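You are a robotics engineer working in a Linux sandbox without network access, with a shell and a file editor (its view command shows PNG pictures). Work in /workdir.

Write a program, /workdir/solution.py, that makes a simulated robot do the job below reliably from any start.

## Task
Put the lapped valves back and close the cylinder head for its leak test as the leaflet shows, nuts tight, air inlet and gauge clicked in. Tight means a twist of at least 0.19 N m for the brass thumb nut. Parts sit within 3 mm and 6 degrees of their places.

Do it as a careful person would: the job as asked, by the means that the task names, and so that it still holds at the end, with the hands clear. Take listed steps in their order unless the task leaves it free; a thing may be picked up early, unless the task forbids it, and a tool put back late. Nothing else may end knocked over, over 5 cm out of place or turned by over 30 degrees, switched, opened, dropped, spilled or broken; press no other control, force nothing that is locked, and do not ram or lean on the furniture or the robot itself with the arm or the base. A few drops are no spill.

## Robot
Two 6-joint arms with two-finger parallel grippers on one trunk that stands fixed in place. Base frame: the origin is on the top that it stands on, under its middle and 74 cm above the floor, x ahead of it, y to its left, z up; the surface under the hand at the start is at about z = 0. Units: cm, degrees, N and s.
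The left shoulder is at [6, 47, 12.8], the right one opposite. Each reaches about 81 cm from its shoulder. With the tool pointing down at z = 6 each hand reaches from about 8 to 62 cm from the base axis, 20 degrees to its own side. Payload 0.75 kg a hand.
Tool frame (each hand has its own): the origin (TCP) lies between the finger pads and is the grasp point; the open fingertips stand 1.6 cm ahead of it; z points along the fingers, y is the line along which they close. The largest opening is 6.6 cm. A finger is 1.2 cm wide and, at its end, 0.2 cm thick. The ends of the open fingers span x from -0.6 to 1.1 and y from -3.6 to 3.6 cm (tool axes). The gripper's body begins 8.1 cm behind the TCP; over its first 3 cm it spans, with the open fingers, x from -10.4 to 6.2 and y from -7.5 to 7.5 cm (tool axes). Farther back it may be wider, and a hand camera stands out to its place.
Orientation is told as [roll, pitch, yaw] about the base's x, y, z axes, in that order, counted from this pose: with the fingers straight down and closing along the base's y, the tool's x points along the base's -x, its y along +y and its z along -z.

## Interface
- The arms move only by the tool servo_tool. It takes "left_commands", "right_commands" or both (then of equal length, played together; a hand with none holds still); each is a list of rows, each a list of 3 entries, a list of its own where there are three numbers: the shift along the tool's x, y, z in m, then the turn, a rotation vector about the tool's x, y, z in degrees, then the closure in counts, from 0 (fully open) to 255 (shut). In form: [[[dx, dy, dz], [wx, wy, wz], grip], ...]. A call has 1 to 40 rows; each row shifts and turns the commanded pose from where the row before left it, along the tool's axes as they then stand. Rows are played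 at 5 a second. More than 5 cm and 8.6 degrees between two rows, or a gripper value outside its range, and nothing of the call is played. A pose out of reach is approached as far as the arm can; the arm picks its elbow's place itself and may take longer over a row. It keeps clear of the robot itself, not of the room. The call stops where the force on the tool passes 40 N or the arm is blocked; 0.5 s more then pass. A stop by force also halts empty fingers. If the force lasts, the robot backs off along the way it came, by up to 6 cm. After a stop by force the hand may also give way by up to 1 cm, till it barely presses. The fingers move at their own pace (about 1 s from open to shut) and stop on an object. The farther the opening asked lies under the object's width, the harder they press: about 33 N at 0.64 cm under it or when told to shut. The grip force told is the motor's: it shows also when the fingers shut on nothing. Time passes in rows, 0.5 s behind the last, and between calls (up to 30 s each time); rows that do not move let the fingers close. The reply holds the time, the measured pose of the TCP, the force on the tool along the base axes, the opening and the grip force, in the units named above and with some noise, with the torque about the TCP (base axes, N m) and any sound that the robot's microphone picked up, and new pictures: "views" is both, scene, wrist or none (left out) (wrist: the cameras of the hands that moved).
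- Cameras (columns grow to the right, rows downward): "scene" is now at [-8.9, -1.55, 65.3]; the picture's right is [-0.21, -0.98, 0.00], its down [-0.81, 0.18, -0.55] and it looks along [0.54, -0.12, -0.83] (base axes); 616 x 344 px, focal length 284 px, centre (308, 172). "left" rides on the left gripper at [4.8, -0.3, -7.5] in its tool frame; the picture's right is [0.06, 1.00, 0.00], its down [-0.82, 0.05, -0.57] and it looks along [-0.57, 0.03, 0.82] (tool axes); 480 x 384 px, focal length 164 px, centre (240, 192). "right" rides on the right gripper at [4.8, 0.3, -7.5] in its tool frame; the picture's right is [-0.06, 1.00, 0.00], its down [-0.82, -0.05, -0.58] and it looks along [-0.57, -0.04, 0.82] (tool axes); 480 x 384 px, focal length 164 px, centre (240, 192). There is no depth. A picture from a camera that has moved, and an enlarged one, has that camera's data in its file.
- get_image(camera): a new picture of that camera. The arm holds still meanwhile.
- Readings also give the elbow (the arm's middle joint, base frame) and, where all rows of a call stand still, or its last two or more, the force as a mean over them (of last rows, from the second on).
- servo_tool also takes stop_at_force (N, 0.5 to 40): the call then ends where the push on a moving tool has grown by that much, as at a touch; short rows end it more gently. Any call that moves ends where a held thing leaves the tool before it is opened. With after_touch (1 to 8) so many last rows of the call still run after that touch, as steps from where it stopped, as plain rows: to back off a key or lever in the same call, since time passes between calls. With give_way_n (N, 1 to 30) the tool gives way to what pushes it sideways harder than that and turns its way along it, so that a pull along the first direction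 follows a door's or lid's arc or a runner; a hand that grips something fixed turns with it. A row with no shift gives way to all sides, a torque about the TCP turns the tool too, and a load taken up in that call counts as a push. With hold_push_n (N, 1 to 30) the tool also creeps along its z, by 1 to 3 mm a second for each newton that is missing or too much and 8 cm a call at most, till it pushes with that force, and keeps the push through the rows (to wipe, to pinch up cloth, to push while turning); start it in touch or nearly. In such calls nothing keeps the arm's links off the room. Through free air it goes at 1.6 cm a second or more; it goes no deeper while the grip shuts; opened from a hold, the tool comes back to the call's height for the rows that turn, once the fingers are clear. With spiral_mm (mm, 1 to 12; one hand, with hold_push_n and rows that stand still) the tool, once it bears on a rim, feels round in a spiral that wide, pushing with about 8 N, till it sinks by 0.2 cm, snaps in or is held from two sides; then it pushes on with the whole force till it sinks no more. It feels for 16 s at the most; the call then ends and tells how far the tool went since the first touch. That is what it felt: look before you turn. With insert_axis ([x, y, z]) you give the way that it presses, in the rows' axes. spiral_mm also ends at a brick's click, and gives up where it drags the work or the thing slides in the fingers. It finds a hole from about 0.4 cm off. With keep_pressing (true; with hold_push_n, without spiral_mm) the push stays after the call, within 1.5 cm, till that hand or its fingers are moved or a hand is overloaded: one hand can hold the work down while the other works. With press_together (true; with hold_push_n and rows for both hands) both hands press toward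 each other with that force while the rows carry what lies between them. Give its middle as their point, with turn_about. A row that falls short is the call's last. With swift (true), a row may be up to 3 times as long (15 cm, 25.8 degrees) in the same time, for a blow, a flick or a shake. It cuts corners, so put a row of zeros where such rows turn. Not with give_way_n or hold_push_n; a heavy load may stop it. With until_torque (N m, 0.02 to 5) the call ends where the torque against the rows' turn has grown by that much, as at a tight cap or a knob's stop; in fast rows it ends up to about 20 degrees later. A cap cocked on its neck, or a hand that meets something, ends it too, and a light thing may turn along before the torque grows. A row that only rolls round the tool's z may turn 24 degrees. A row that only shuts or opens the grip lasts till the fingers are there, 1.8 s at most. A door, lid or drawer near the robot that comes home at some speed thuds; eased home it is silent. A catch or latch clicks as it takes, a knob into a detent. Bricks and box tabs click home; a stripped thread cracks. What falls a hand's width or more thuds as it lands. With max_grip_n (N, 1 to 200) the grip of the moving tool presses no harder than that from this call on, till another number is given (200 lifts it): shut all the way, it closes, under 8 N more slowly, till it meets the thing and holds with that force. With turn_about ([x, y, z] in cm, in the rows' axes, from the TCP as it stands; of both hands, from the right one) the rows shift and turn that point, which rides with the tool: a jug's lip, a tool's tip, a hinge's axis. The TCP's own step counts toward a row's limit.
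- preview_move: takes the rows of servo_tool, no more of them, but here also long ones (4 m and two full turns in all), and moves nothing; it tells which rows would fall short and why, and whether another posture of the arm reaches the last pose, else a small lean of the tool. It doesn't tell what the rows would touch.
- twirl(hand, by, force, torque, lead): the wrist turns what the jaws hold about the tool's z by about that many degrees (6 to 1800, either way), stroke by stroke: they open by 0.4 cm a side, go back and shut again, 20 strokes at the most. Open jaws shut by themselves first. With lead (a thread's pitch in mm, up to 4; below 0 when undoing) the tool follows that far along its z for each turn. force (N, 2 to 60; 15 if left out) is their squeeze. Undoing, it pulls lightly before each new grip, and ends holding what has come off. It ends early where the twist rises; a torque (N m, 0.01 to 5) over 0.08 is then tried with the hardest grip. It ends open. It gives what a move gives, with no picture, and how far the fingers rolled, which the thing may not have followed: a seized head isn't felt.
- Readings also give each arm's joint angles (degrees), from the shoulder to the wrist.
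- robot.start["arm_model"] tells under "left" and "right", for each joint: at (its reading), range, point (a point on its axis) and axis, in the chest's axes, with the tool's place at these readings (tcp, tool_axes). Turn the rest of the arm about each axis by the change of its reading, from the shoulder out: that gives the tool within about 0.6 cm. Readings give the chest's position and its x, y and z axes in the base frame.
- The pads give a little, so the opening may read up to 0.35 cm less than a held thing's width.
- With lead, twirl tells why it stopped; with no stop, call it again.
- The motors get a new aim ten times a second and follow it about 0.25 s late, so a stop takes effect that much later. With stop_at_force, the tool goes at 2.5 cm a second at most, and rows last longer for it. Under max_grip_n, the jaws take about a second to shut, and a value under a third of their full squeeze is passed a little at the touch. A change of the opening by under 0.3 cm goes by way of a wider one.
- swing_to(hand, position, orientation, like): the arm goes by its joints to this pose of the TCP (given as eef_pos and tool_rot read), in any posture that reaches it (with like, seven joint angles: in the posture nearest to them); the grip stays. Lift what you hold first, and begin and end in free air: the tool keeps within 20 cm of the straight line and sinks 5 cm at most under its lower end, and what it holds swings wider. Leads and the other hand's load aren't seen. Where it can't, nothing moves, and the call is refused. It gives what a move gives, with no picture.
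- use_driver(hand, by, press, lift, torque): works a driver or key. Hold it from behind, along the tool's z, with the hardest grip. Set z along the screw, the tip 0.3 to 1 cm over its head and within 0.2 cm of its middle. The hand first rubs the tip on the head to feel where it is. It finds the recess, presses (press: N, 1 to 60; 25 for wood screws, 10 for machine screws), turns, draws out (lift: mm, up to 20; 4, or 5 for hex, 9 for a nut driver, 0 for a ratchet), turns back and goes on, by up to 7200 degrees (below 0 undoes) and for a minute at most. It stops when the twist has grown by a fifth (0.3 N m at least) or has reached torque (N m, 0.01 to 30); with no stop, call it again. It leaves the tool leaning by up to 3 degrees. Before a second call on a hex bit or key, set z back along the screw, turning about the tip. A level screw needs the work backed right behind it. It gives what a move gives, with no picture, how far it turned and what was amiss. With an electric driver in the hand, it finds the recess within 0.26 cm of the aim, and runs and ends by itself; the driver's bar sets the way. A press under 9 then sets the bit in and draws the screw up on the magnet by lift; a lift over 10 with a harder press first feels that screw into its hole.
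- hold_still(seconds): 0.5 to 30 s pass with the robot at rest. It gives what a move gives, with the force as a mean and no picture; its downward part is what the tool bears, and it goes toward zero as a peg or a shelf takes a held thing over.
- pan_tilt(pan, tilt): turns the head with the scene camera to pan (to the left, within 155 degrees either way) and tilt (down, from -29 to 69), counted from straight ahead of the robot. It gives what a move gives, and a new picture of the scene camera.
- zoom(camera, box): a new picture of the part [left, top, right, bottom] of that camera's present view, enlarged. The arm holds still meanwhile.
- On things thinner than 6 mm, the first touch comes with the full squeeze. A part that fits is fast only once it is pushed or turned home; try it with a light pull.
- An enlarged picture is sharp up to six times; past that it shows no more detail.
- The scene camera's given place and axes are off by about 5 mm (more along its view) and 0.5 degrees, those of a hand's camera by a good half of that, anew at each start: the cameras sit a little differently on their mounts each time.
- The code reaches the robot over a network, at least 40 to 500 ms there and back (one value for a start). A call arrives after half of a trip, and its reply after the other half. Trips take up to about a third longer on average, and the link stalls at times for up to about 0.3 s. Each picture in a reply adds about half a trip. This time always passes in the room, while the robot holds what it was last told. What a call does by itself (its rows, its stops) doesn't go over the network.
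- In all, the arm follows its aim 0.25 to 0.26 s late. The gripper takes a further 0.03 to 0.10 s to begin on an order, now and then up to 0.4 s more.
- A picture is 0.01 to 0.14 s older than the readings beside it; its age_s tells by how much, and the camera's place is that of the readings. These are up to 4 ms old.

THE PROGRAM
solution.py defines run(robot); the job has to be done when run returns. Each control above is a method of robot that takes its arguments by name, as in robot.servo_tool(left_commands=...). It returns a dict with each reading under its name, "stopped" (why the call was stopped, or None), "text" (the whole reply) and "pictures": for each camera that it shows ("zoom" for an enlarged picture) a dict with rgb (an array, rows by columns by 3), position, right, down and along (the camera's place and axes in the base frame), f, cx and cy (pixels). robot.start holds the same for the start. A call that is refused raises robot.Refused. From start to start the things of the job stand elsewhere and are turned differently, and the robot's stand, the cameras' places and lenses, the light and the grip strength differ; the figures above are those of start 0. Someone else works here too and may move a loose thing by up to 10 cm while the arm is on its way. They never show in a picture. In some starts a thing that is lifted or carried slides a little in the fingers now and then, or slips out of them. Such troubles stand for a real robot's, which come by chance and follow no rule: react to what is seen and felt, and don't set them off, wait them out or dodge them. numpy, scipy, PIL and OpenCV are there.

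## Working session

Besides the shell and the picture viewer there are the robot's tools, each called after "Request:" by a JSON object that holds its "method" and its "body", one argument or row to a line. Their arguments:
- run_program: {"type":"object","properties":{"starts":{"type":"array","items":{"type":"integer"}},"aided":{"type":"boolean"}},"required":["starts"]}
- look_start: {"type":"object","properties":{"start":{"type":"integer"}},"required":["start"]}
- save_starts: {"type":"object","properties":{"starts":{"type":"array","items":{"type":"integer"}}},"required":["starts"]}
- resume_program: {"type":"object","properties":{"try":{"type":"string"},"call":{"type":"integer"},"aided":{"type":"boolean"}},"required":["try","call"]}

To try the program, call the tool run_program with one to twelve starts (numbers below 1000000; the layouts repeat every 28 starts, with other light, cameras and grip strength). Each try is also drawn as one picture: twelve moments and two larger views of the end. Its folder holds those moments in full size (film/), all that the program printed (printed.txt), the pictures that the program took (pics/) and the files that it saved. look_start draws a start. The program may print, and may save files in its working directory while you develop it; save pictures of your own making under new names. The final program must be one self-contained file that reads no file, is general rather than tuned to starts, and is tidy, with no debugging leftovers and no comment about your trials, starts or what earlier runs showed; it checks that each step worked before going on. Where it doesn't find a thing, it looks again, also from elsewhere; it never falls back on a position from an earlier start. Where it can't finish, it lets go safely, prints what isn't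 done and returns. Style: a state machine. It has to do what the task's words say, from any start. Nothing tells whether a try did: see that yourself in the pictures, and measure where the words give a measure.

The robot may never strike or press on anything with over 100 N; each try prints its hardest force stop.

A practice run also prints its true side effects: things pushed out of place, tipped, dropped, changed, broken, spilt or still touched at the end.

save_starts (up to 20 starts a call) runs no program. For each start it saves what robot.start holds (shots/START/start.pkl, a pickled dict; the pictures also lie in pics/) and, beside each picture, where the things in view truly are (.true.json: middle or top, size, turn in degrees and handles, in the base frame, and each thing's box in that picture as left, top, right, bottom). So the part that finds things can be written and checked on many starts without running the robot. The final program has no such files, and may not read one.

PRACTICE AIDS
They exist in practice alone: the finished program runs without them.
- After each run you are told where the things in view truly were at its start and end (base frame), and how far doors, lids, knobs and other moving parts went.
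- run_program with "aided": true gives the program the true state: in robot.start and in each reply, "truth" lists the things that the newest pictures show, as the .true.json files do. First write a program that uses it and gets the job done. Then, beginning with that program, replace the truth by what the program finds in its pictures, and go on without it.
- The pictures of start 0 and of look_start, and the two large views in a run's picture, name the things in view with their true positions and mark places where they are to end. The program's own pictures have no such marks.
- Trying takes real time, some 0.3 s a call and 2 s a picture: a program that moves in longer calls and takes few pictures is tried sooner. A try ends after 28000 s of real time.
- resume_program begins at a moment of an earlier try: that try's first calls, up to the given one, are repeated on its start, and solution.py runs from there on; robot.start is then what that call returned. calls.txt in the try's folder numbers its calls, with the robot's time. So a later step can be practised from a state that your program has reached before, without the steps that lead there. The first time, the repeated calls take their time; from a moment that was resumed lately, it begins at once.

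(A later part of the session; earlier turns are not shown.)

View /workdir/v/a.png

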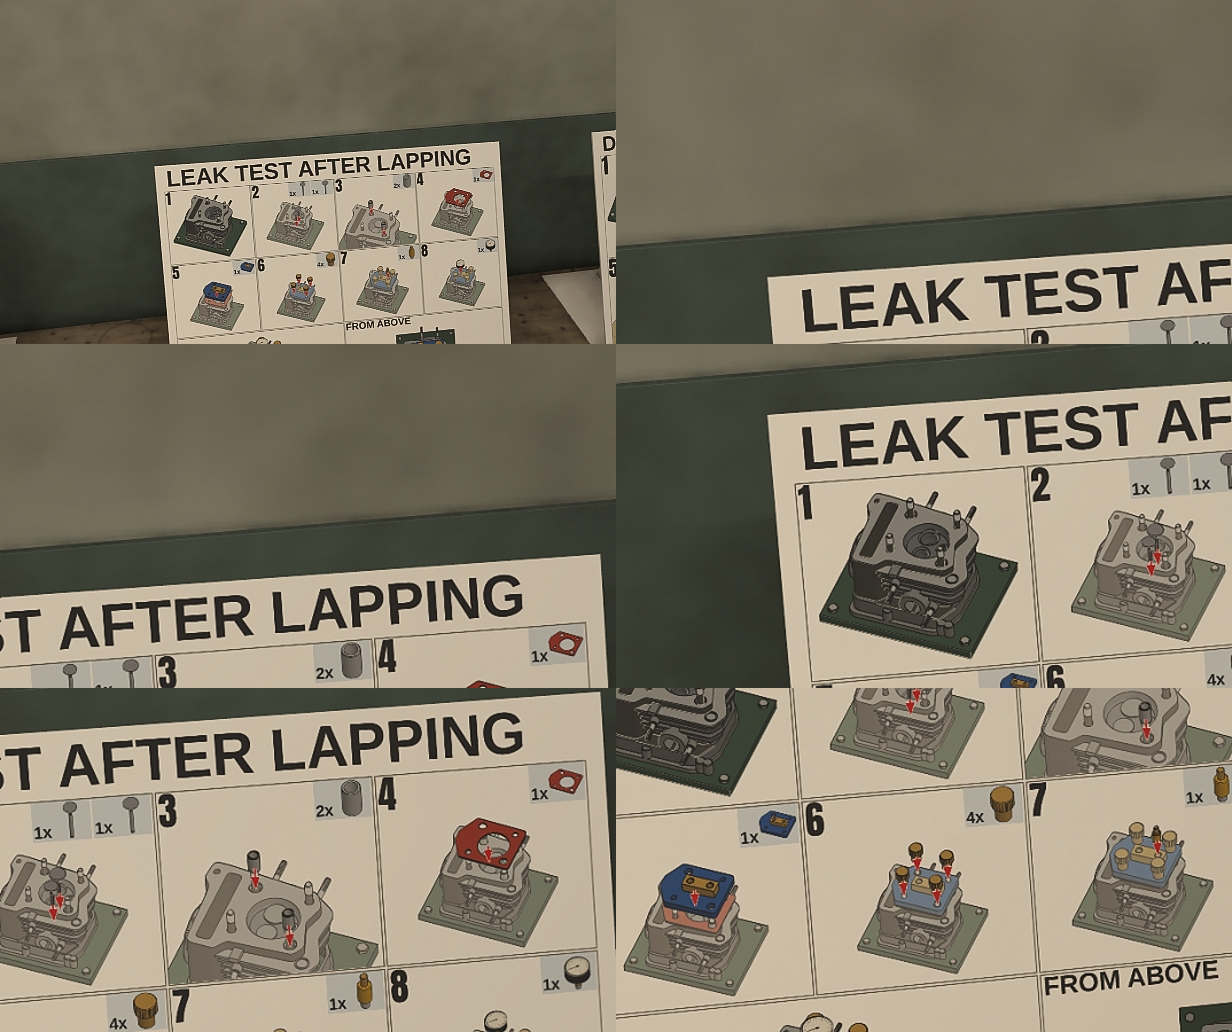

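View /workdir/v/b.png

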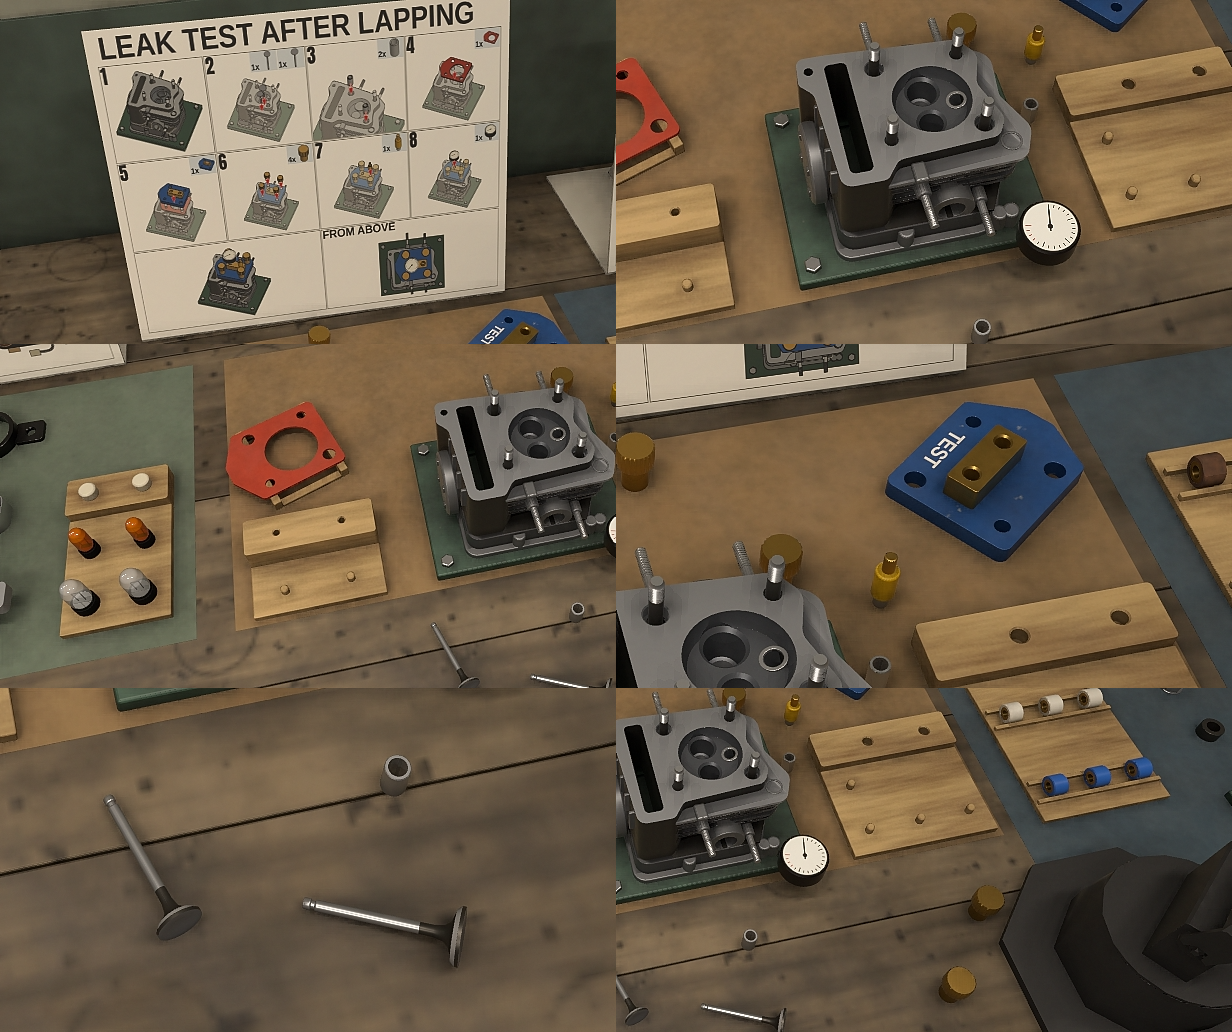

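View /workdir/runs/004_start0/film.png

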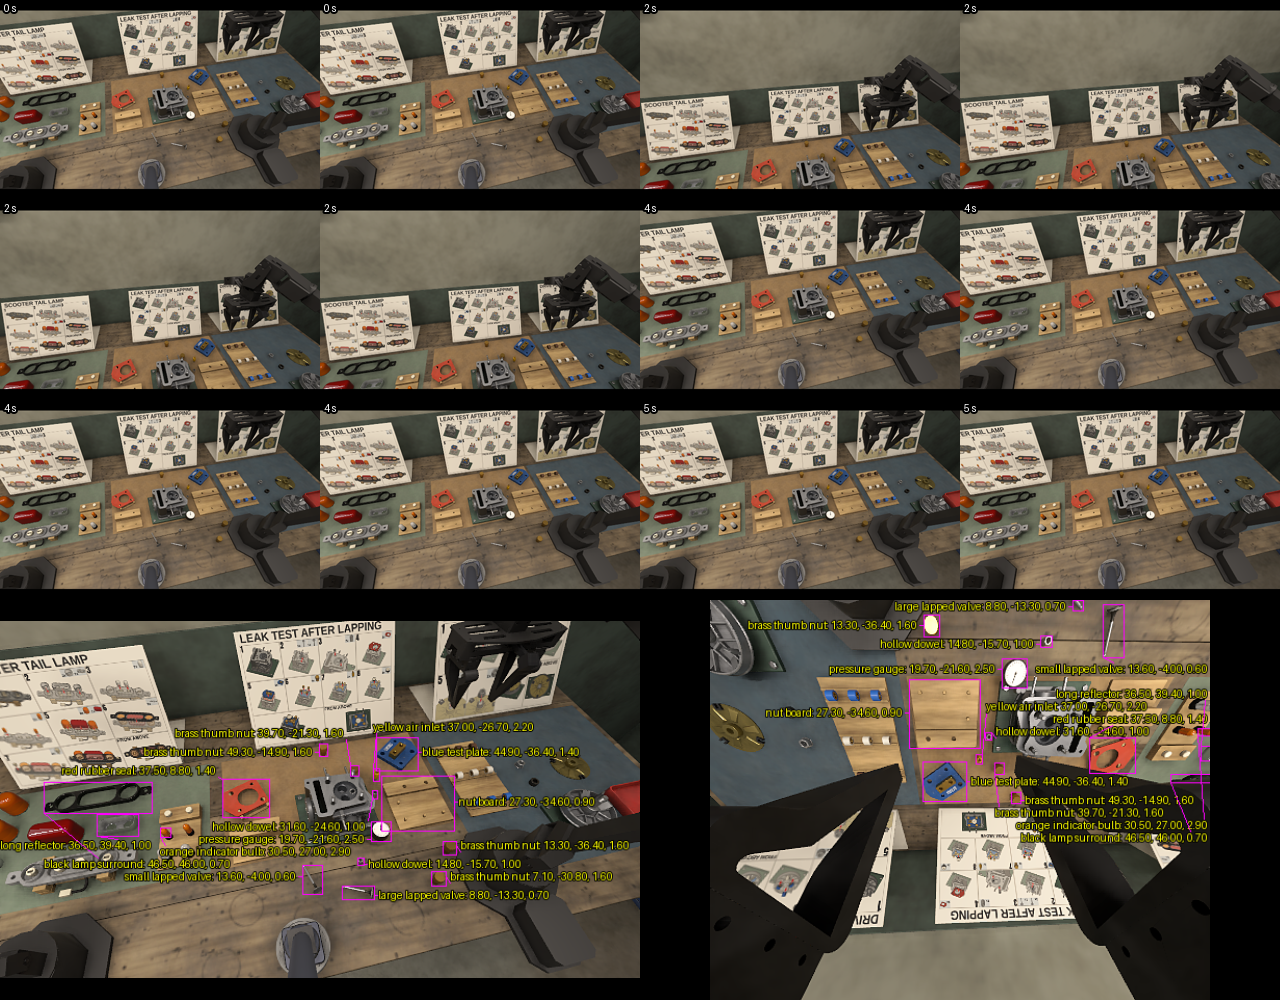

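```bash
cd /workdir; python3 -c "
import json,pickle
from PIL import Image
for s in range(28):
    t=json.load(open(f'shots/{s}/pics/000_scene.true.json'))['things']
    d=pickle.load(open(f'shots/{s}/start.pkl','rb'))
    print(s, d['head pan, tilt'], d['left_eef_pos'], d['right_eef_pos'], d['pictures']['scene']['f'], d['pictures']['right']['f'], d['chest position'])
    print('   ', '; '.join('%s %.0f,%.0f,%.1f/%.0f%s'%(x['name'].split()[-1] if 'valve' not in x['name'] else x['name'][0]+'V',*x['centre'],x['yaw'],'' if x['tilt']==0 else 't%d'%x['tilt']) for x in t if x['name'].split()[-1] not in ('reflector','bulb','surround')))
for k in range(0,28,10):
    W=Image.new('RGB',(616*2,344*5))
    for i,s in enumerate(range(k,min(k+10,28))):
        d=pickle.load(open(f'shots/{s}/start.pkl','rb'))
        W.paste(Image.fromarray(d['pictures']['scene']['rgb']),((i%2)*616,(i//2)*344))
    W.save(f'v/s{k}.png')
"
```

```text
0 [-12.3, 56.3] [30.05, 47.01, 32.52] [25.06, -33.57, 35.42] 284.1 164.5 [0.02, 0.01, 12.81]
    lV 9,-13,0.7/-26t82; sV 14,-4,0.6/-72t83; dowel 15,-16,1.0/46; dowel 32,-25,1.0/115; seal 38,9,1.4/-70; plate 45,-36,1.4/127; nut 7,-31,1.6/-78; nut 13,-36,1.6/76; nut 49,-15,1.6/-113; nut 40,-21,1.6/-100; inlet 37,-27,2.2/5; gauge 20,-22,2.5/121; board 27,-35,0.9/-90
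1 [-12.9, 57.0] [30.06, 46.99, 32.52] [27.97, -31.12, 34.89] 223.3 164.5 [-0.0, -0.0, 12.81]
    lV 10,10,1.2/-147t88; sV 45,3,0.6/140t83; dowel 38,14,1.0/7; dowel 19,-27,1.0/-156; seal 29,6,1.4/-110; plate 45,-28,1.4/75; nut 6,-20,1.6/-164; nut 29,-42,2.4/170; nut 11,-20,1.6/123; nut 16,-9,1.6/-106; inlet 40,-6,2.2/135; gauge 20,-41,2.5/-65; board 28,-37,0.9/-92
2 [-14.3, 57.4] [39.61, 47.08, 26.34] [33.36, -43.29, 26.93] 217.5 164.5 [0.01, -0.01, 12.79]
    lV 14,-0,0.7/4t82; sV 48,2,0.6/-50t83; seal 36,4,1.4/-88; plate 41,-12,1.4/-80; nut 42,-22,1.6/3; nut 42,-43,1.6/-31; nut 49,-26,1.6/38; nut 38,-38,1.6/-77; inlet 22,-40,3.0/114; gauge 21,-31,2.5/-13; roller 32,-54,1.6/-180t90; board 23,-38,0.9/-79; roller 41,-54,1.6/-180t90; roller 23,-54,1.6/-180t90
3 [-34.6, 52.2] [30.01, 47.0, 32.45] [27.35, -31.72, 34.02] 259.6 164.5 [-0.01, 0.01, 12.79]
    lV 17,-4,0.7/155t82; sV 46,-24,0.6/30t83; dowel 16,-17,1.0/-11; dowel 40,-24,1.0/-126; seal 38,-10,1.4/-107; plate 43,-59,1.4/19; nut 39,-29,1.6/-43; nut 25,-49,2.4/-76; nut 47,-33,1.6/-2; inlet 51,-47,2.2/-152; gauge 43,-40,2.5/22; vV 25,-14,1.6/-90; rest 38,-11,0.6/-107; board 26,-55,0.9/-85; box 28,76,2.5/-86
4 [-11.3, 62.4] [39.68, 47.03, 29.07] [32.84, -34.54, 29.61] 214.6 164.5 [0.0, -0.01, 12.81]
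    lV 7,-14,0.7/-29t82; sV 19,-1,1.0/45t76; dowel 44,4,1.0/-48; seal 44,-12,1.4/-83; plate 44,-33,1.4/-6; nut 24,-46,2.4/158; nut 41,-44,1.6/-55; nut 27,-36,1.6/133; nut 31,-12,1.6/-37; inlet 48,-25,2.2/-106; gauge 16,-31,2.1/-54t90; board 24,-46,0.9/-91; leaflet 64,36,13.3/-90; roller 32,-59,1.6/-180t90
5 [-32.9, 56.4] [28.41, 4.83, 26.72] [27.33, -22.41, 33.16] 246.9 164.5 [-0.0, 0.01, 12.81]
    lV 16,8,0.7/-108t82; sV 48,8,0.6/87t83; dowel 46,-2,1.0/173; dowel 49,-5,1.0/59; seal 38,7,1.4/-90; plate 44,-31,1.4/64; nut 48,-18,1.6/-179; nut 11,-14,1.6/-47; nut 40,-42,1.6/39; nut 30,-29,1.6/-67; inlet 41,-9,2.2/148; gauge 38,-18,1.5/76t62; vV 25,6,1.6/-90; rest 38,6,0.6/-90
6 [-20.7, 53.8] [39.65, 47.0, 28.86] [34.58, -34.41, 29.46] 280.8 164.5 [0.01, -0.01, 12.8]
    lV 44,-7,0.7/-141t82; sV 12,-2,0.6/167t83; dowel 24,6,1.8/114; dowel 19,-1,1.0/26; seal 38,5,1.4/-90; plate 44,-30,1.4/62; nut 40,-43,1.6/116; nut 44,-14,1.6/-143; nut 10,-33,1.6/51; nut 50,-6,1.6/170; inlet 53,-41,2.2/-45; gauge 18,-16,2.5/-108; board 27,-35,0.9/-90; leaflet 64,46,13.3/-90
7 [-11.8, 59.6] [28.01, 6.91, 26.76] [30.98, -16.88, 30.32] 260.4 164.5 [0.0, -0.0, 12.79]
    lV 31,8,0.7/170t82; sV 41,-8,0.6/120t83; dowel 13,-12,1.0/112; dowel 12,14,1.0/13; seal 41,7,1.4/-90; plate 44,-30,1.4/171; nut 16,-18,1.6/92; nut 15,-28,1.6/72t180; nut 45,-45,1.6/99; nut 13,-2,1.6/-53; inlet 42,-15,2.2/147; gauge 27,-25,1.8/-18t53; vV 24,8,1.6/-94; rest 41,6,0.6/-90
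8 [0.8, 59.3] [28.44, 4.72, 26.7] [33.56, -24.84, 26.94] 217.2 164.5 [0.01, 0.01, 12.8]
    lV 24,21,0.7/92t82; sV 16,-8,0.6/6t83; dowel 19,22,1.0/149; dowel 20,-10,1.0/119; seal 41,13,1.4/-70; plate 47,-3,1.4/-97; nut 42,-14,1.6/-113; nut 9,-24,1.6/141; nut 39,-7,1.6/57; nut 47,-32,1.6/26; inlet 39,-14,0.7/-92t90; gauge 11,2,2.5/171; vV 25,12,1.6/-90; board 27,-30,0.9/-90; rest 42,12,0.6/-70; roller 32,-44,1.6/-180t90
9 [-27.4, 63.3] [39.62, 46.98, 26.32] [35.2, -48.77, 26.96] 246.1 164.5 [0.0, 0.01, 12.78]
    lV 6,-16,0.7/64t82; sV 10,-2,0.6/135t83; dowel 12,7,1.0/26; dowel 45,-15,1.0/-75; seal 42,7,1.4/-77; plate 45,-34,1.4/-166; nut 12,-31,1.6/74; nut 25,-51,2.2/-179; nut 50,-43,1.6/80; nut 28,-33,2.4/180; inlet 18,-39,2.2/140; gauge 41,-6,2.5/121; roller 38,-52,1.6/174t90; roller 29,-51,1.6/174t90; roller 38,-56,1.6/174t90
10 [-0.4, 55.3] [30.07, 46.97, 32.53] [29.08, -30.14, 33.99] 266.0 164.5 [0.01, -0.0, 12.8]
    lV 12,0,0.7/89t82; sV 31,-25,0.6/-68t83; dowel 46,-8,1.0/127; dowel 41,-22,1.0/-126; seal 43,10,1.4/-64; plate 45,-31,1.4/177; nut 16,-10,1.6/48; nut 38,-40,1.6/73; nut 47,-14,1.6/126; nut 10,-20,1.6/167; inlet 21,-37,3.0/-137; gauge 37,-13,2.5/55; board 27,-37,0.9/-86
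11 [-20.6, 62.5] [28.65, 3.45, 26.7] [39.25, -33.03, 26.88] 218.7 164.5 [-0.0, -0.01, 12.8]
    lV 12,9,0.7/50t82; sV 12,-7,0.6/148t83; dowel 41,-7,1.0/-90; dowel 42,-1,1.0/162; seal 39,8,1.4/-90; plate 41,-33,1.4/-73; nut 50,-25,1.6/8; nut 7,-29,1.6/-22; nut 52,-41,1.6/-89; nut 45,-14,1.6/94; inlet 41,-16,2.2/15; gauge 49,-5,2.5/-153; vV 21,8,1.6/-62; rest 38,6,0.6/-90; board 27,-35,0.9/-90
12 [5.7, 57.3] [28.56, 4.19, 26.68] [31.72, -27.24, 26.9] 230.5 164.5 [0.01, -0.01, 12.81]
    lV 48,-3,0.7/61t82; dowel 38,-13,1.0/-120; dowel 33,-20,1.0/-73; seal 40,14,1.4/-84; plate 44,-22,1.4/-88; nut 45,-33,1.6/-138; nut 14,-24,1.6/-123; nut 9,-28,1.6/-84; nut 47,4,1.6/123; inlet 8,-8,2.2/37; gauge 38,1,2.5/-31; vV 25,12,1.6/-90; board 27,-30,0.9/-90; rest 40,14,0.6/-84; roller 32,-44,1.6/180t90; roller 23,-44,1.6/180t90
13 [-12.9, 59.3] [26.21, 12.09, 29.55] [31.04, -16.69, 26.83] 274.5 164.5 [0.01, 0.0, 12.8]
    lV 35,2,1.6/51t97; sV 7,7,0.6/156t83; dowel 39,-6,1.0/-145; dowel 51,3,1.0/113; seal 39,15,1.4/-105; plate 43,-32,1.4/90; nut 25,2,1.6/-165; nut 9,-35,1.2/162t90; nut 38,-23,1.6/136; nut 16,-2,1.6/9; inlet 40,-13,2.2/115; gauge 50,-8,2.5/127; vV 25,12,1.6/-90; board 27,-30,0.9/-90
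14 [-17.1, 62.8] [28.41, 4.87, 26.73] [40.47, -38.72, 26.85] 232.8 164.5 [0.01, 0.01, 12.8]
    lV 32,16,0.7/61t82; sV 13,-16,0.6/43t83; seal 37,6,1.4/-75; plate 44,-10,1.4/-122; nut 44,-39,1.6/45; nut 5,-29,1.6/24; nut 40,-22,1.6/-11; nut 46,-20,1.6/-99; inlet 18,-10,0.7/-92t90; gauge 43,-32,2.5/97; vV 25,6,1.6/-90; roller 41,-49,1.6/-180t90; rest 37,5,0.6/-75; roller 32,-49,1.6/-180t90; roller 41,-53,1.6/-180t90; board 27,-35,0.9/-90
15 [-4.5, 56.9] [39.68, 46.96, 29.03] [28.26, -39.85, 29.49] 284.9 164.5 [-0.0, 0.01, 12.79]
    lV 15,-4,0.7/-66t82; sV 36,-12,1.4/68t97; dowel 13,-15,1.0/-55; dowel 22,12,1.0/-135; seal 39,5,1.4/-106; plate 46,-27,1.4/99; nut 40,-44,1.6/-132; nut 42,-17,1.6/97; nut 35,-50,1.6/-44; nut 49,-42,1.6/-18; inlet 41,-7,2.2/165; gauge 41,-35,2.1/-42t90; board 27,-40,0.9/-90; roller 32,-54,1.6/180t90
16 [-20.7, 58.6] [39.62, 46.99, 26.28] [30.66, -32.93, 26.96] 282.0 164.5 [-0.02, 0.0, 12.8]
    lV 13,-5,0.7/-141t82; sV 29,6,0.6/-35t83; dowel 20,5,1.0/-69; dowel 15,-17,1.0/-117; seal 42,-3,1.4/-64; plate 43,-44,1.4/-171; nut 11,-26,1.6/-5; nut 16,-26,1.6/-145; nut 44,-30,1.6/-122; nut 38,-35,1.6/106; inlet 15,-31,2.2/-97; gauge 49,-21,2.5/-84; board 27,-45,0.9/-90; leaflet 64,36,13.3/-90
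17 [-9.5, 59.1] [30.02, 47.06, 31.37] [33.42, -47.74, 31.79] 263.9 164.5 [-0.01, -0.0, 12.81]
    lV 49,10,0.7/39t82; sV 12,-3,0.6/84t83; dowel 31,5,1.0/177; dowel 21,-30,1.0/1; seal 38,2,1.4/-90; plate 43,-26,1.4/-170; nut 44,-36,1.6/-26; nut 11,-16,1.6/-18; nut 18,-27,1.6/-7; nut 12,-23,1.6/47; inlet 42,-48,2.2/174; gauge 38,-9,2.5/109; roller 32,-54,1.6/-180t90; roller 41,-54,1.6/-180t90; roller 32,-58,1.6/-180t90; roller 23,-54,1.6/-180t90
18 [-11.3, 52.1] [28.61, 3.89, 26.71] [33.48, -25.01, 26.91] 252.3 164.5 [-0.02, 0.03, 12.81]
    lV 16,15,0.7/19t82; sV 40,-4,0.6/-129t83; dowel 47,8,1.0/-139; dowel 46,-4,1.0/-109; seal 39,11,1.4/-79; plate 42,-22,1.4/-107; nut 10,-24,1.6/-14; nut 37,-12,1.6/111; nut 15,-4,1.6/-46; nut 17,-9,1.6/83; inlet 11,-8,2.2/-81; gauge 40,-38,2.5/76; vV 25,6,1.6/-90; board 27,-35,0.9/-90; rest 39,10,0.6/-79
19 [-13.6, 63.5] [30.05, 47.0, 32.52] [29.35, -29.84, 35.55] 254.0 164.5 [0.0, -0.03, 12.79]
    lV 6,-17,0.7/91t82; sV 14,9,0.7/171t83; dowel 29,0,1.0/157; seal 38,11,1.4/-86; plate 44,-16,1.4/-63; nut 23,-0,1.6/-11; nut 27,-44,1.6/-165; nut 15,-36,1.6/162; nut 12,-11,1.6/77; inlet 41,-1,2.2/-8; gauge 50,-40,2.5/174; board 27,-35,0.9/-90
20 [-6.8, 55.0] [30.04, 47.06, 31.04] [29.58, -19.31, 31.55] 226.4 164.5 [-0.0, -0.01, 12.79]
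    lV 20,9,1.2/-130t88; sV 48,-2,0.6/6t83; dowel 52,-12,1.0/81; seal 41,10,1.4/-71; plate 47,-38,1.4/101; nut 44,-18,1.6/-3; nut 37,-38,1.6/-24; nut 34,-24,1.6/-103; nut 12,-9,1.6/-61; inlet 40,-9,2.2/-22; gauge 13,-27,2.5/-164; board 27,-35,0.9/-90
21 [4.5, 66.1] [27.89, 7.34, 26.72] [26.99, -22.8, 33.73] 232.5 164.5 [0.0, -0.02, 12.81]
    lV 8,7,0.7/-109t82; sV 10,-8,0.6/-173t83; dowel 33,1,1.0/143; dowel 22,12,1.8/-153; seal 38,11,1.4/-92; plate 46,-38,1.4/-58; nut 44,-16,1.6/52; nut 14,-32,1.6/158; nut 8,-20,1.6/-88; nut 20,-17,1.6/-145; inlet 19,-32,2.2/66; gauge 36,-37,2.5/89; vV 26,8,1.6/-93; rest 38,10,0.6/-92
22 [-24.7, 54.6] [39.64, 47.08, 26.38] [39.74, -43.09, 26.9] 265.9 164.5 [-0.01, 0.01, 12.8]
    lV 15,-15,0.7/-170t82; sV 28,-23,1.4/45t97; dowel 10,-3,1.0/-40; dowel 21,16,1.8/-1; seal 40,8,1.4/-71; plate 43,-31,1.4/72; nut 47,-12,1.6/-115; nut 4,-33,1.6/74; nut 39,-43,1.6/-149; nut 14,-25,1.6/-57; inlet 38,-19,2.2/-23; gauge 48,-19,2.5/-179; roller 41,-49,1.6/180t90; roller 32,-49,1.6/180t90
23 [-32.9, 53.6] [39.62, 47.12, 26.36] [37.65, -40.92, 26.95] 254.4 164.5 [-0.0, -0.0, 12.77]
    lV 34,-0,0.7/111t82; sV 43,-7,0.6/174t83; dowel 18,-0,1.0/-169; dowel 25,16,1.0/-143; seal 46,5,1.4/-95; plate 46,-23,1.4/-94; nut 37,-25,1.6/-140; nut 15,-11,1.6/159; nut 32,-25,1.6/-62; nut 12,-26,1.6/171; inlet 11,-33,2.2/-117; gauge 36,-12,2.5/-116; roller 41,-49,1.6/-180t90; roller 32,-49,1.6/-180t90
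24 [-0.4, 64.4] [39.64, 46.98, 26.36] [40.79, -40.42, 26.91] 286.0 164.5 [-0.02, -0.01, 12.79]
    lV 16,-8,0.7/-85t82; sV 32,17,0.6/-172t83; dowel 10,-16,1.0/131; dowel 42,-10,1.0/32; seal 44,1,1.4/-110; plate 47,-35,1.4/101; nut 16,-28,1.6/176; nut 17,-13,1.6/-41; nut 28,-38,2.4/52; nut 51,-14,1.6/77; inlet 19,-19,2.2/-174; gauge 6,-32,2.1/171t90; roller 41,-49,1.6/180t90; roller 32,-49,1.6/180t90
25 [-33.1, 62.5] [39.71, 47.03, 30.31] [37.09, -39.57, 30.86] 281.1 164.5 [0.01, 0.0, 12.8]
    lV 15,-11,0.7/161t82; sV 26,5,0.6/-174t83; dowel 50,-13,1.0/-62; dowel 13,7,1.8/112; seal 41,6,1.4/-84; plate 44,-31,1.4/136; nut 11,-12,1.6/-86; nut 40,-15,1.6/52; nut 17,-22,1.6/133; nut 5,-23,1.6/-19; inlet 6,-34,2.2/-163; gauge 37,-7,2.5/17; roller 41,-49,1.6/-180t90; roller 32,-49,1.6/-180t90
26 [-17.1, 59.6] [33.46, 11.13, 26.77] [31.14, -16.63, 29.01] 280.3 164.5 [0.01, 0.01, 12.81]
    lV 47,-4,0.7/119t82; sV 41,-1,0.6/-57t83; dowel 24,-1,1.0/23; dowel 51,15,1.0/32; seal 40,8,1.4/-93; plate 42,-34,1.4/89; nut 43,-14,1.6/66; nut 10,-13,1.6/44; nut 47,-24,1.6/111; nut 44,-9,1.6/18; inlet 51,-29,2.2/-12; gauge 19,-9,2.5/-105; rivet 36,22,1.7/-90; vV 25,6,1.6/-90
27 [-25.6, 56.6] [28.74, 2.55, 26.68] [33.61, -24.79, 26.91] 245.4 164.5 [-0.0, 0.0, 12.8]
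    lV 42,-6,0.7/-40t82; sV 49,-19,0.6/57t83; dowel 24,12,1.8/78; seal 38,8,1.4/-79; plate 41,-29,1.4/86; nut 43,-20,1.6/-72; nut 50,-43,1.6/-30; nut 8,-19,1.6/-100; nut 47,-14,1.6/-77; inlet 41,-38,2.2/18; gauge 29,-27,2.5/-45; vV 26,8,1.6/-88; rest 38,7,0.6/-79; board 27,-35,0.9/-90
```

View /workdir/v/s0.png

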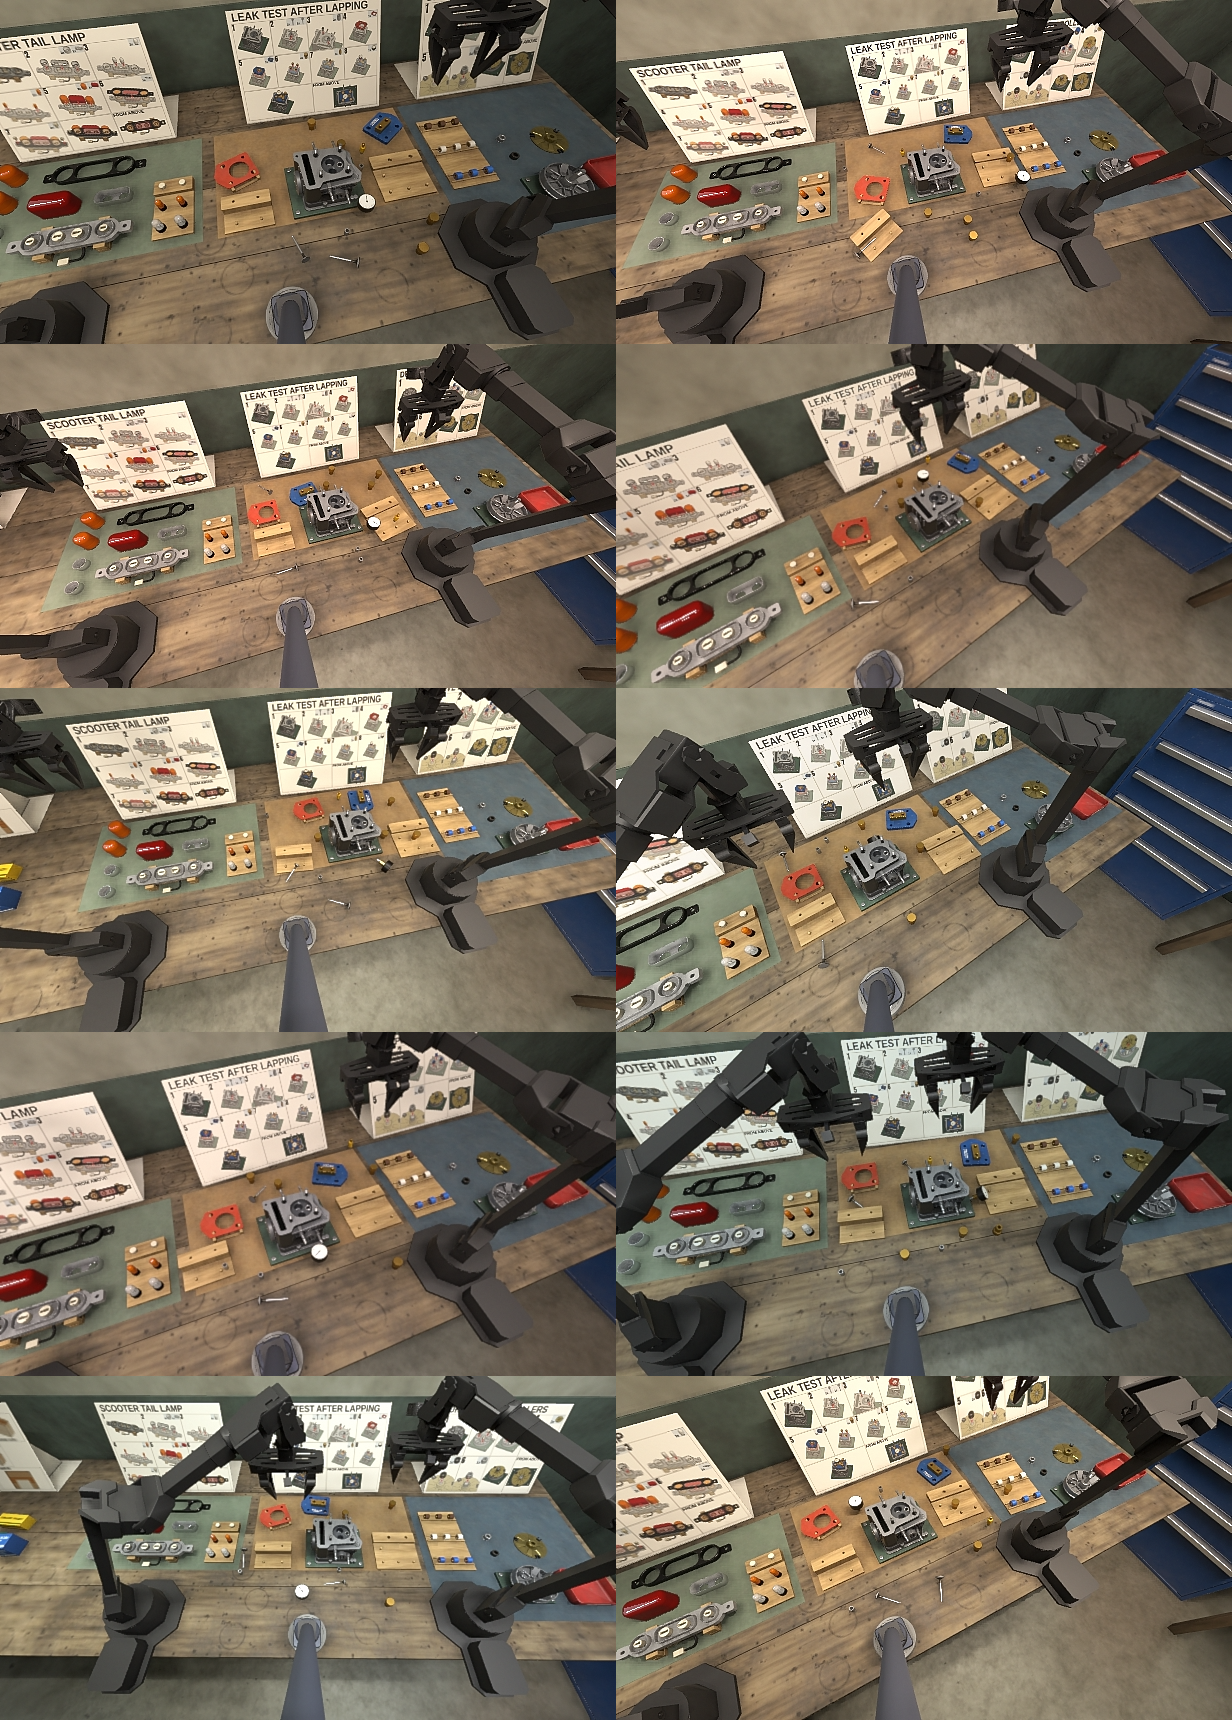

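```bash
mkdir -p /workdir/dev; cd /workdir; cat > dev/truth.py <<'EOF'
import json,pickle,glob
def truth(s):
    out={}
    for c in ('scene','right','left'):
        for x in json.load(open(f'/workdir/shots/{s}/pics/000_{c}.true.json'))['things']:
            out[(x['name'],tuple(x.get('centre',x.get('top',[]))))]=x
    return list(out.values())
EOF
python3 -c "
import sys; sys.path.insert(0,'dev')
from truth import *
names={}
std={'large lapped valve':(0.7,82),'small lapped valve':(0.6,83),'hollow dowel':(1.0,0),'brass thumb nut':(1.6,0),'yellow air inlet':(2.2,0),'pressure gauge':(2.5,0),'blue test plate':(1.4,0),'red rubber seal':(1.4,0)}
for s in range(28):
    t=truth(s)
    o=[]
    for x in t:
        names.setdefault(x['name'],x)
        if x['name'] in std and (x['centre'][2],x['tilt'])!=std[x['name']]:
            o.append('%s %s y%d t%d'%(x['name'],x['centre'],x['yaw'],x['tilt']))
    print(s,sum(x['name'] in std for x in t),o)
for k,v in names.items(): print(k,{a:b for a,b in v.items() if a not in('name','box')})
"
```

```text
0 12 []
1 12 ['large lapped valve [10.5, 9.8, 1.2] y-147 t88', 'brass thumb nut [29.1, -41.9, 2.4] y170 t0']
2 10 ['yellow air inlet [21.5, -39.9, 3.0] y114 t0']
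3 11 ['brass thumb nut [24.7, -49.1, 2.4] y-76 t0']
4 11 ['small lapped valve [19.4, -1.3, 1.0] y45 t76', 'brass thumb nut [24.2, -45.9, 2.4] y158 t0', 'pressure gauge [16.3, -31.1, 2.1] y-54 t90']
5 12 ['pressure gauge [38.3, -17.7, 1.5] y76 t62']
6 12 ['hollow dowel [24.0, 6.2, 1.8] y114 t0']
7 12 ['brass thumb nut [15.2, -27.6, 1.6] y72 t180', 'pressure gauge [26.6, -25.4, 1.8] y-18 t53']
8 12 ['yellow air inlet [38.7, -14.4, 0.7] y-92 t90']
9 12 ['brass thumb nut [25.0, -51.1, 2.2] y-179 t0', 'brass thumb nut [27.8, -33.0, 2.4] y180 t0']
10 12 ['yellow air inlet [20.6, -36.9, 3.0] y-137 t0']
11 12 []
12 11 []
13 12 ['large lapped valve [34.7, 1.5, 1.6] y51 t97', 'brass thumb nut [9.4, -35.4, 1.2] y162 t90']
14 10 ['yellow air inlet [17.9, -10.3, 0.7] y-92 t90']
15 12 ['small lapped valve [35.9, -12.0, 1.4] y68 t97', 'pressure gauge [41.0, -34.8, 2.1] y-42 t90']
16 12 []
17 12 []
18 12 []
19 11 ['small lapped valve [13.8, 8.6, 0.7] y171 t83']
20 11 ['large lapped valve [19.7, 9.4, 1.2] y-130 t88']
21 12 ['hollow dowel [22.5, 11.8, 1.8] y-153 t0']
22 12 ['small lapped valve [28.4, -23.3, 1.4] y45 t97', 'hollow dowel [20.7, 15.7, 1.8] y-1 t0']
23 12 []
24 12 ['brass thumb nut [27.9, -37.8, 2.4] y52 t0', 'pressure gauge [5.5, -31.9, 2.1] y171 t90']
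25 12 ['hollow dowel [12.8, 6.7, 1.8] y112 t0']
26 12 []
27 11 ['hollow dowel [24.5, 11.6, 1.8] y78 t0']
large lapped valve {'centre': [8.8, -13.3, 0.7], 'size': [2.5, 2.5, 6.8], 'yaw': -26.0, 'tilt': 82, 'foot_top_z': [-1.2, 2.7]}
small lapped valve {'centre': [13.6, -4.0, 0.6], 'size': [2.1, 2.1, 6.8], 'yaw': -72.0, 'tilt': 83, 'foot_top_z': [-1.0, 2.3]}
hollow dowel {'centre': [14.8, -15.7, 1.0], 'size': [1.2, 1.2, 2.0], 'yaw': 46.0, 'tilt': 0, 'foot_top_z': [0.0, 2.0]}
red rubber seal {'centre': [37.5, 8.8, 1.4], 'size': [10.8, 8.7, 0.3], 'yaw': -70.0, 'tilt': 0, 'foot_top_z': [1.2, 1.5]}
blue test plate {'centre': [44.9, -36.4, 1.4], 'size': [10.8, 8.7, 2.8], 'yaw': 127.0, 'tilt': 0, 'foot_top_z': [0.0, 2.8]}
brass thumb nut {'centre': [7.1, -30.8, 1.6], 'size': [2.4, 2.4, 3.2], 'yaw': -78.0, 'tilt': 0, 'foot_top_z': [0.0, 3.2]}
yellow air inlet {'centre': [37.0, -26.7, 2.2], 'size': [1.4, 1.4, 4.3], 'yaw': 5.0, 'tilt': 0, 'foot_top_z': [0.0, 4.3]}
pressure gauge {'centre': [19.7, -21.6, 2.5], 'size': [4.2, 4.2, 5.0], 'yaw': 121.0, 'tilt': 0, 'foot_top_z': [0.0, 5.0]}
long reflector {'centre': [36.5, 39.4, 1.0], 'size': [8.4, 3.6, 2.0], 'yaw': -90.0, 'tilt': 0, 'foot_top_z': [0.0, 2.0]}
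nut board {'centre': [27.3, -34.6, 0.9], 'size': [14.2, 13.6, 1.7], 'yaw': -90.0, 'tilt': 0, 'foot_top_z': [0.0, 1.7]}
orange indicator bulb {'centre': [30.5, 27.0, 2.9], 'size': [1.5, 1.5, 3.7], 'yaw': -90.0, 'tilt': 0, 'foot_top_z': [1.0, 4.7]}
black lamp surround {'centre': [46.5, 46.0, 0.7], 'size': [26.1, 5.7, 1.4], 'yaw': -90.0, 'tilt': 0, 'foot_top_z': [0.0, 1.4]}
clear stop bulb {'centre': [25.0, 27.0, 3.1], 'size': [2.0, 2.0, 4.1], 'yaw': -90.0, 'tilt': 0, 'foot_top_z': [1.0, 5.1]}
white roller {'centre': [32.3, -53.6, 1.6], 'size': [2.0, 2.0, 1.5], 'yaw': -180.0, 'tilt': 90, 'foot_top_z': [0.6, 2.6]}
worn brown roller {'centre': [41.3, -53.6, 1.6], 'size': [2.0, 2.0, 1.5], 'yaw': -180.0, 'tilt': 90, 'foot_top_z': [0.6, 2.6]}
new blue roller {'centre': [23.3, -53.6, 1.6], 'size': [2.0, 2.0, 1.5], 'yaw': -180.0, 'tilt': 90, 'foot_top_z': [0.6, 2.6]}
valve block {'centre': [24.9, -13.5, 1.6], 'size': [12.0, 8.7, 3.2], 'yaw': -90.0, 'tilt': 0, 'foot_top_z': [0.0, 3.2]}
seal rest {'centre': [37.5, -11.2, 0.6], 'size': [8.0, 10.0, 1.2], 'yaw': -107.0, 'tilt': 0, 'foot_top_z': [0.0, 1.2]}
piston box {'centre': [27.5, 76.0, 2.5], 'size': [5.8, 5.8, 5.0], 'yaw': -86.0, 'tilt': 0, 'foot_top_z': [0.0, 5.0]}
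tail lamp leaflet {'centre': [63.6, 36.0, 13.3], 'size': [42.0, 19.3, 26.5], 'yaw': -90.0, 'tilt': 0, 'foot_top_z': [0.0, 26.5]}
push rivet {'centre': [36.2, 22.0, 1.7], 'size': [1.6, 1.6, 2.4], 'yaw': -90.0, 'tilt': 0, 'foot_top_z': [0.5, 2.9]}
```

Request:
{"method": "look_start", "body": {
  "start": 7
}}

```text
clock: 0.0
left_eef_pos: [28.01, 6.91, 26.76]
left_tool_rot: [0.8, 0.4, -0.3]
left_force: [-0.3, 1.0, -0.6]
left_torque: [-0.04, -0.01, 0.05]
left_finger_gap: 6.63
left_grip_force: 0.1
left_joint angles: [61.2, 23.3, 0.0, 49.7, 0.0, 107.9, 60.9]
left_elbow: [14.47, 31.89, 38.1]
right_eef_pos: [30.98, -16.88, 30.32]
right_tool_rot: [-0.6, 0.5, 0.2]
right_force: [-0.2, -0.4, 0.2]
right_torque: [-0.05, 0.01, -0.02]
right_finger_gap: 6.6
right_grip_force: 0.0
right_joint angles: [50.3, 9.3, 0.0, 63.5, 0.1, 107.9, 50.0]
right_elbow: [12.65, -38.53, 41.35]
chest position: [0.0, -0.0, 12.79]
chest axes: [[1.0, 0.0, 0.0], [0.0, 1.0, 0.0], [0.0, 0.0, 1.0]]
head pan, tilt: [-11.8, 59.6]
pictures: runs/005_start7/pics/000_scene.png, runs/005_start7/pics/000_right.png, runs/005_start7/pics/000_left.png
```

```bash
cd /workdir; cat > dev/mont.py <<'EOF'
#!/usr/bin/env python3
"""mont.py out cols scale files... : montage"""
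import sys
from PIL import Image, ImageDraw
out,cols,scale=sys.argv[1],int(sys.argv[2]),float(sys.argv[3])
fs=sys.argv[4:]
ims=[Image.open(f).convert('RGB') for f in fs]
ims=[m.resize((int(m.width*scale),int(m.height*scale)),Image.LANCZOS) for m in ims]
w=max(m.width for m in ims);h=max(m.height for m in ims)
W=Image.new('RGB',(w*cols,h*((len(ims)+cols-1)//cols)))
for i,m in enumerate(ims):
    ImageDraw.Draw(m).text((2,2),fs[i].split('/')[-1][:-4],fill=(255,255,0))
    W.paste(m,((i%cols)*w,(i//cols)*h))
W.save(out)
EOF
chmod +x dev/mont.py
cat > solution.py <<'EOF'
import numpy as np, pickle
from PIL import Image
from scipy.spatial.transform import Rotation as Rot
R0=np.diag([-1.,1,-1])
def Rm(rpy): return Rot.from_euler('xyz',rpy,degrees=True).as_matrix()@R0
LOG=[]
def run(robot):
    def sv(r, n, cam="zoom"):
        Image.fromarray(r["pictures"][cam]["rgb"]).save(n + ".png")
        LOG.append((n,r))
    def zoom(cam,c,z,n):
        w,h=(616,344) if cam=='scene' else (480,384)
        w/=z;h/=z
        sv(robot.zoom(camera=cam,box=[c[0]-w/2,c[1]-h/2,c[0]+w/2,c[1]+h/2]),n)
    r=robot.pan_tilt(pan=-12,tilt=40)
    def proj(p,X):
        d=np.array(X)-p['position']; z=d@p['along']
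        return p['cx']+p['f']*(d@p['right'])/z, p['cy']+p['f']*(d@p['down'])/z
    p=r['pictures']['scene']
    for i,X in enumerate([[59,-21,4],[59,-6,4],[62,-21,11],[62,-6,11]]):
        zoom('scene',proj(p,X),5,'leaf%d'%i)
    zoom('scene',proj(p,[25,-33,42]),2.5,'grip')
    r=robot.swing_to(hand='right',position=[24,-14,24],orientation=[0,0,0])
    print(r['text'])
    r=robot.get_image(camera='right'); sv(r,'w0','right'); print(r['text'])
    p=r['pictures']['right']
    zoom('right',proj(p,[28,-14,8]),2.5,'w0z')
    zoom('right',proj(p,[28,-15,8]),6,'w0zz')
    zoom('scene',(308,150),1.5,'grip2')
    r=robot.swing_to(hand='right',position=[33,-14,20],orientation=[0,0,0])
    print(r['text'])
    r=robot.get_image(camera='right'); sv(r,'w1','right')
    p=r['pictures']['right']
    zoom('right',proj(p,[28,-14,8]),2,'w1z')
    zoom('right',proj(p,[28,-15,8]),5,'w1zz')
    r=robot.servo_tool(right_commands=[[[0,0,0],[0,0,0],255]],views='wrist')
    print(r['text']); sv(r,'w2','right')
    zoom('right',(240,170),4,'w2z')
    pickle.dump(LOG,open('log.pkl','wb'))
EOF
```

```text
(no output)
```

Request:
{"method": "run_program", "body": {
  "starts": [0],
  "aided": true
}}

```text
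start 0: the program crashed; ended at 6 s after 14 calls; force stops 0; side effects: none; picture: runs/006_start0/film.png
truly, at the start (base frame, cm): large lapped valve middle [8.8, -13.3, 0.7], turned -26.0 degrees; small lapped valve middle [13.6, -4.0, 0.6], turned -72.0 degrees; hollow dowel middle [14.8, -15.7, 1.0], turned 46.0 degrees; hollow dowel middle [31.6, -24.6, 1.0], turned 115.0 degrees; red rubber seal middle [37.5, 8.8, 1.4], turned -70.0 degrees; blue test plate middle [44.9, -36.4, 1.4], turned 127.0 degrees; brass thumb nut middle [7.1, -30.8, 1.6], turned -78.0 degrees; brass thumb nut middle [13.3, -36.4, 1.6], turned 76.0 degrees; brass thumb nut middle [49.3, -14.9, 1.6], turned -113.0 degrees; brass thumb nut middle [39.7, -21.3, 1.6], turned -100.0 degrees; yellow air inlet middle [37.0, -26.7, 2.2], turned 5.0 degrees; pressure gauge middle [19.7, -21.6, 2.5], turned 121.0 degrees; long reflector middle [36.5, 39.4, 1.0], turned -90.0 degrees; nut board middle [27.3, -34.6, 0.9], turned -90.0 degrees; orange indicator bulb middle [30.5, 27.0, 2.9], turned -90.0 degrees; black lamp surround middle [46.5, 46.0, 0.7], turned -90.0 degrees
truly, at the end (base frame, cm): hollow dowel middle [14.8, -15.7, 1.0], turned 46.0 degrees; hollow dowel middle [31.6, -24.6, 1.0], turned 115.0 degrees; red rubber seal middle [37.5, 8.8, 1.4], turned -70.0 degrees; blue test plate middle [44.9, -36.4, 1.4], turned 127.0 degrees; brass thumb nut middle [13.3, -36.4, 1.6], turned 76.0 degrees; brass thumb nut middle [49.3, -14.9, 1.6], turned -113.0 degrees; brass thumb nut middle [39.7, -21.3, 1.6], turned -100.0 degrees; yellow air inlet middle [37.0, -26.7, 2.2], turned 5.0 degrees; pressure gauge middle [19.7, -21.6, 2.5], turned 121.0 degrees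; valve block middle [24.8, 6.5, 1.6], turned -90.0 degrees; nut board middle [27.3, -34.6, 0.9], turned -90.0 degrees; seal rest middle [37.7, 7.8, 0.6], turned -70.0 degrees; leak test leaflet middle [63.9, -17.3, 13.3], turned -92.0 degrees; long reflector middle [36.5, 39.4, 1.0], turned -90.0 degrees; orange indicator bulb middle [30.5, 27.0, 2.9], turned -90.0 degrees; black lamp surround middle [46.5, 46.0, 0.7], turned -90.0 degrees
clock: 3.5
left_eef_pos: [30.07, 47.01, 32.52]
left_tool_rot: [0.2, 0.7, 0.1]
left_force: [-2.1, -0.1, -0.8]
left_torque: [0.04, -0.2, 0.02]
left_finger_gap: 6.58
left_grip_force: 0.1
left_joint angles: [0.2, -19.1, 0.0, 90.8, -0.2, 109.0, 0.1]
left_elbow: [1.85, 47.13, 43.13]
right_eef_pos: [23.86, -14.28, 23.61]
right_tool_rot: [-1.0, 0.2, 0.3]
right_force: [-2.7, -6.1, -1.9]
right_torque: [-0.25, 0.09, 0.02]
right_finger_gap: 6.59
right_grip_force: 0.0
right_joint angles: [61.5, 3.2, 0.0, 84.6, -0.2, 93.2, 61.2]
right_elbow: [9.55, -40.35, 42.36]
chest position: [0.02, 0.01, 12.81]
chest axes: [[1.0, 0.0, 0.0], [0.0, 1.0, 0.0], [0.0, 0.0, 1.0]]
head pan, tilt: [-11.9, 40.1]
taken
clock: 5.3
left_eef_pos: [30.07, 47.01, 32.52]
left_tool_rot: [0.2, 0.7, 0.1]
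left_force: [-1.3, -0.7, -2.2]
left_torque: [0.06, -0.19, 0.06]
left_finger_gap: 6.58
left_grip_force: 0.0
left_joint angles: [0.1, -19.1, 0.0, 90.8, -0.2, 109.0, 0.1]
left_elbow: [1.85, 47.13, 43.13]
right_eef_pos: [32.8, -14.39, 19.34]
right_tool_rot: [-1.2, 0.7, -0.3]
right_force: [-7.2, -8.7, -3.4]
right_torque: [-0.22, 0.16, -0.05]
right_finger_gap: 6.59
right_grip_force: 0.0
right_joint angles: [50.7, 13.3, 0.0, 79.2, -0.2, 88.8, 50.9]
right_elbow: [13.79, -37.4, 40.52]
chest position: [0.02, 0.01, 12.81]
chest axes: [[1.0, 0.0, 0.0], [0.0, 1.0, 0.0], [0.0, 0.0, 1.0]]
head pan, tilt: [-11.9, 40.1]
Traceback (most recent call last):
  File "solution.py", line 34, in run
    zoom('right',proj(p,[28,-14,8]),2,'w1z')
    ~~~~^^^^^^^^^^^^^^^^^^^^^^^^^^^^^^^^^^^^
  File "solution.py", line 14, in zoom
    sv(robot.zoom(camera=cam,box=[c[0]-w/2,c[1]-h/2,c[0]+w/2,c[1]+h/2]),n)
       ~~~~~~~~~~^^^^^^^^^^^^^^^^^^^^^^^^^^^^^^^^^^^^^^^^^^^^^^^^^^^^^^
Refused: -17.80807668906904 is not a number from 0 to 384
```

```bash
cd /workdir; R=runs/006_start0; dev/mont.py v/a.png 2 1 $R/leaf{0,1,2,3}.png $R/grip.png $R/grip2.png; dev/mont.py v/b.png 2 1.3 $R/w0.png $R/w0z.png $R/w0zz.png $R/w1.png
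```

```text
(no output)
```

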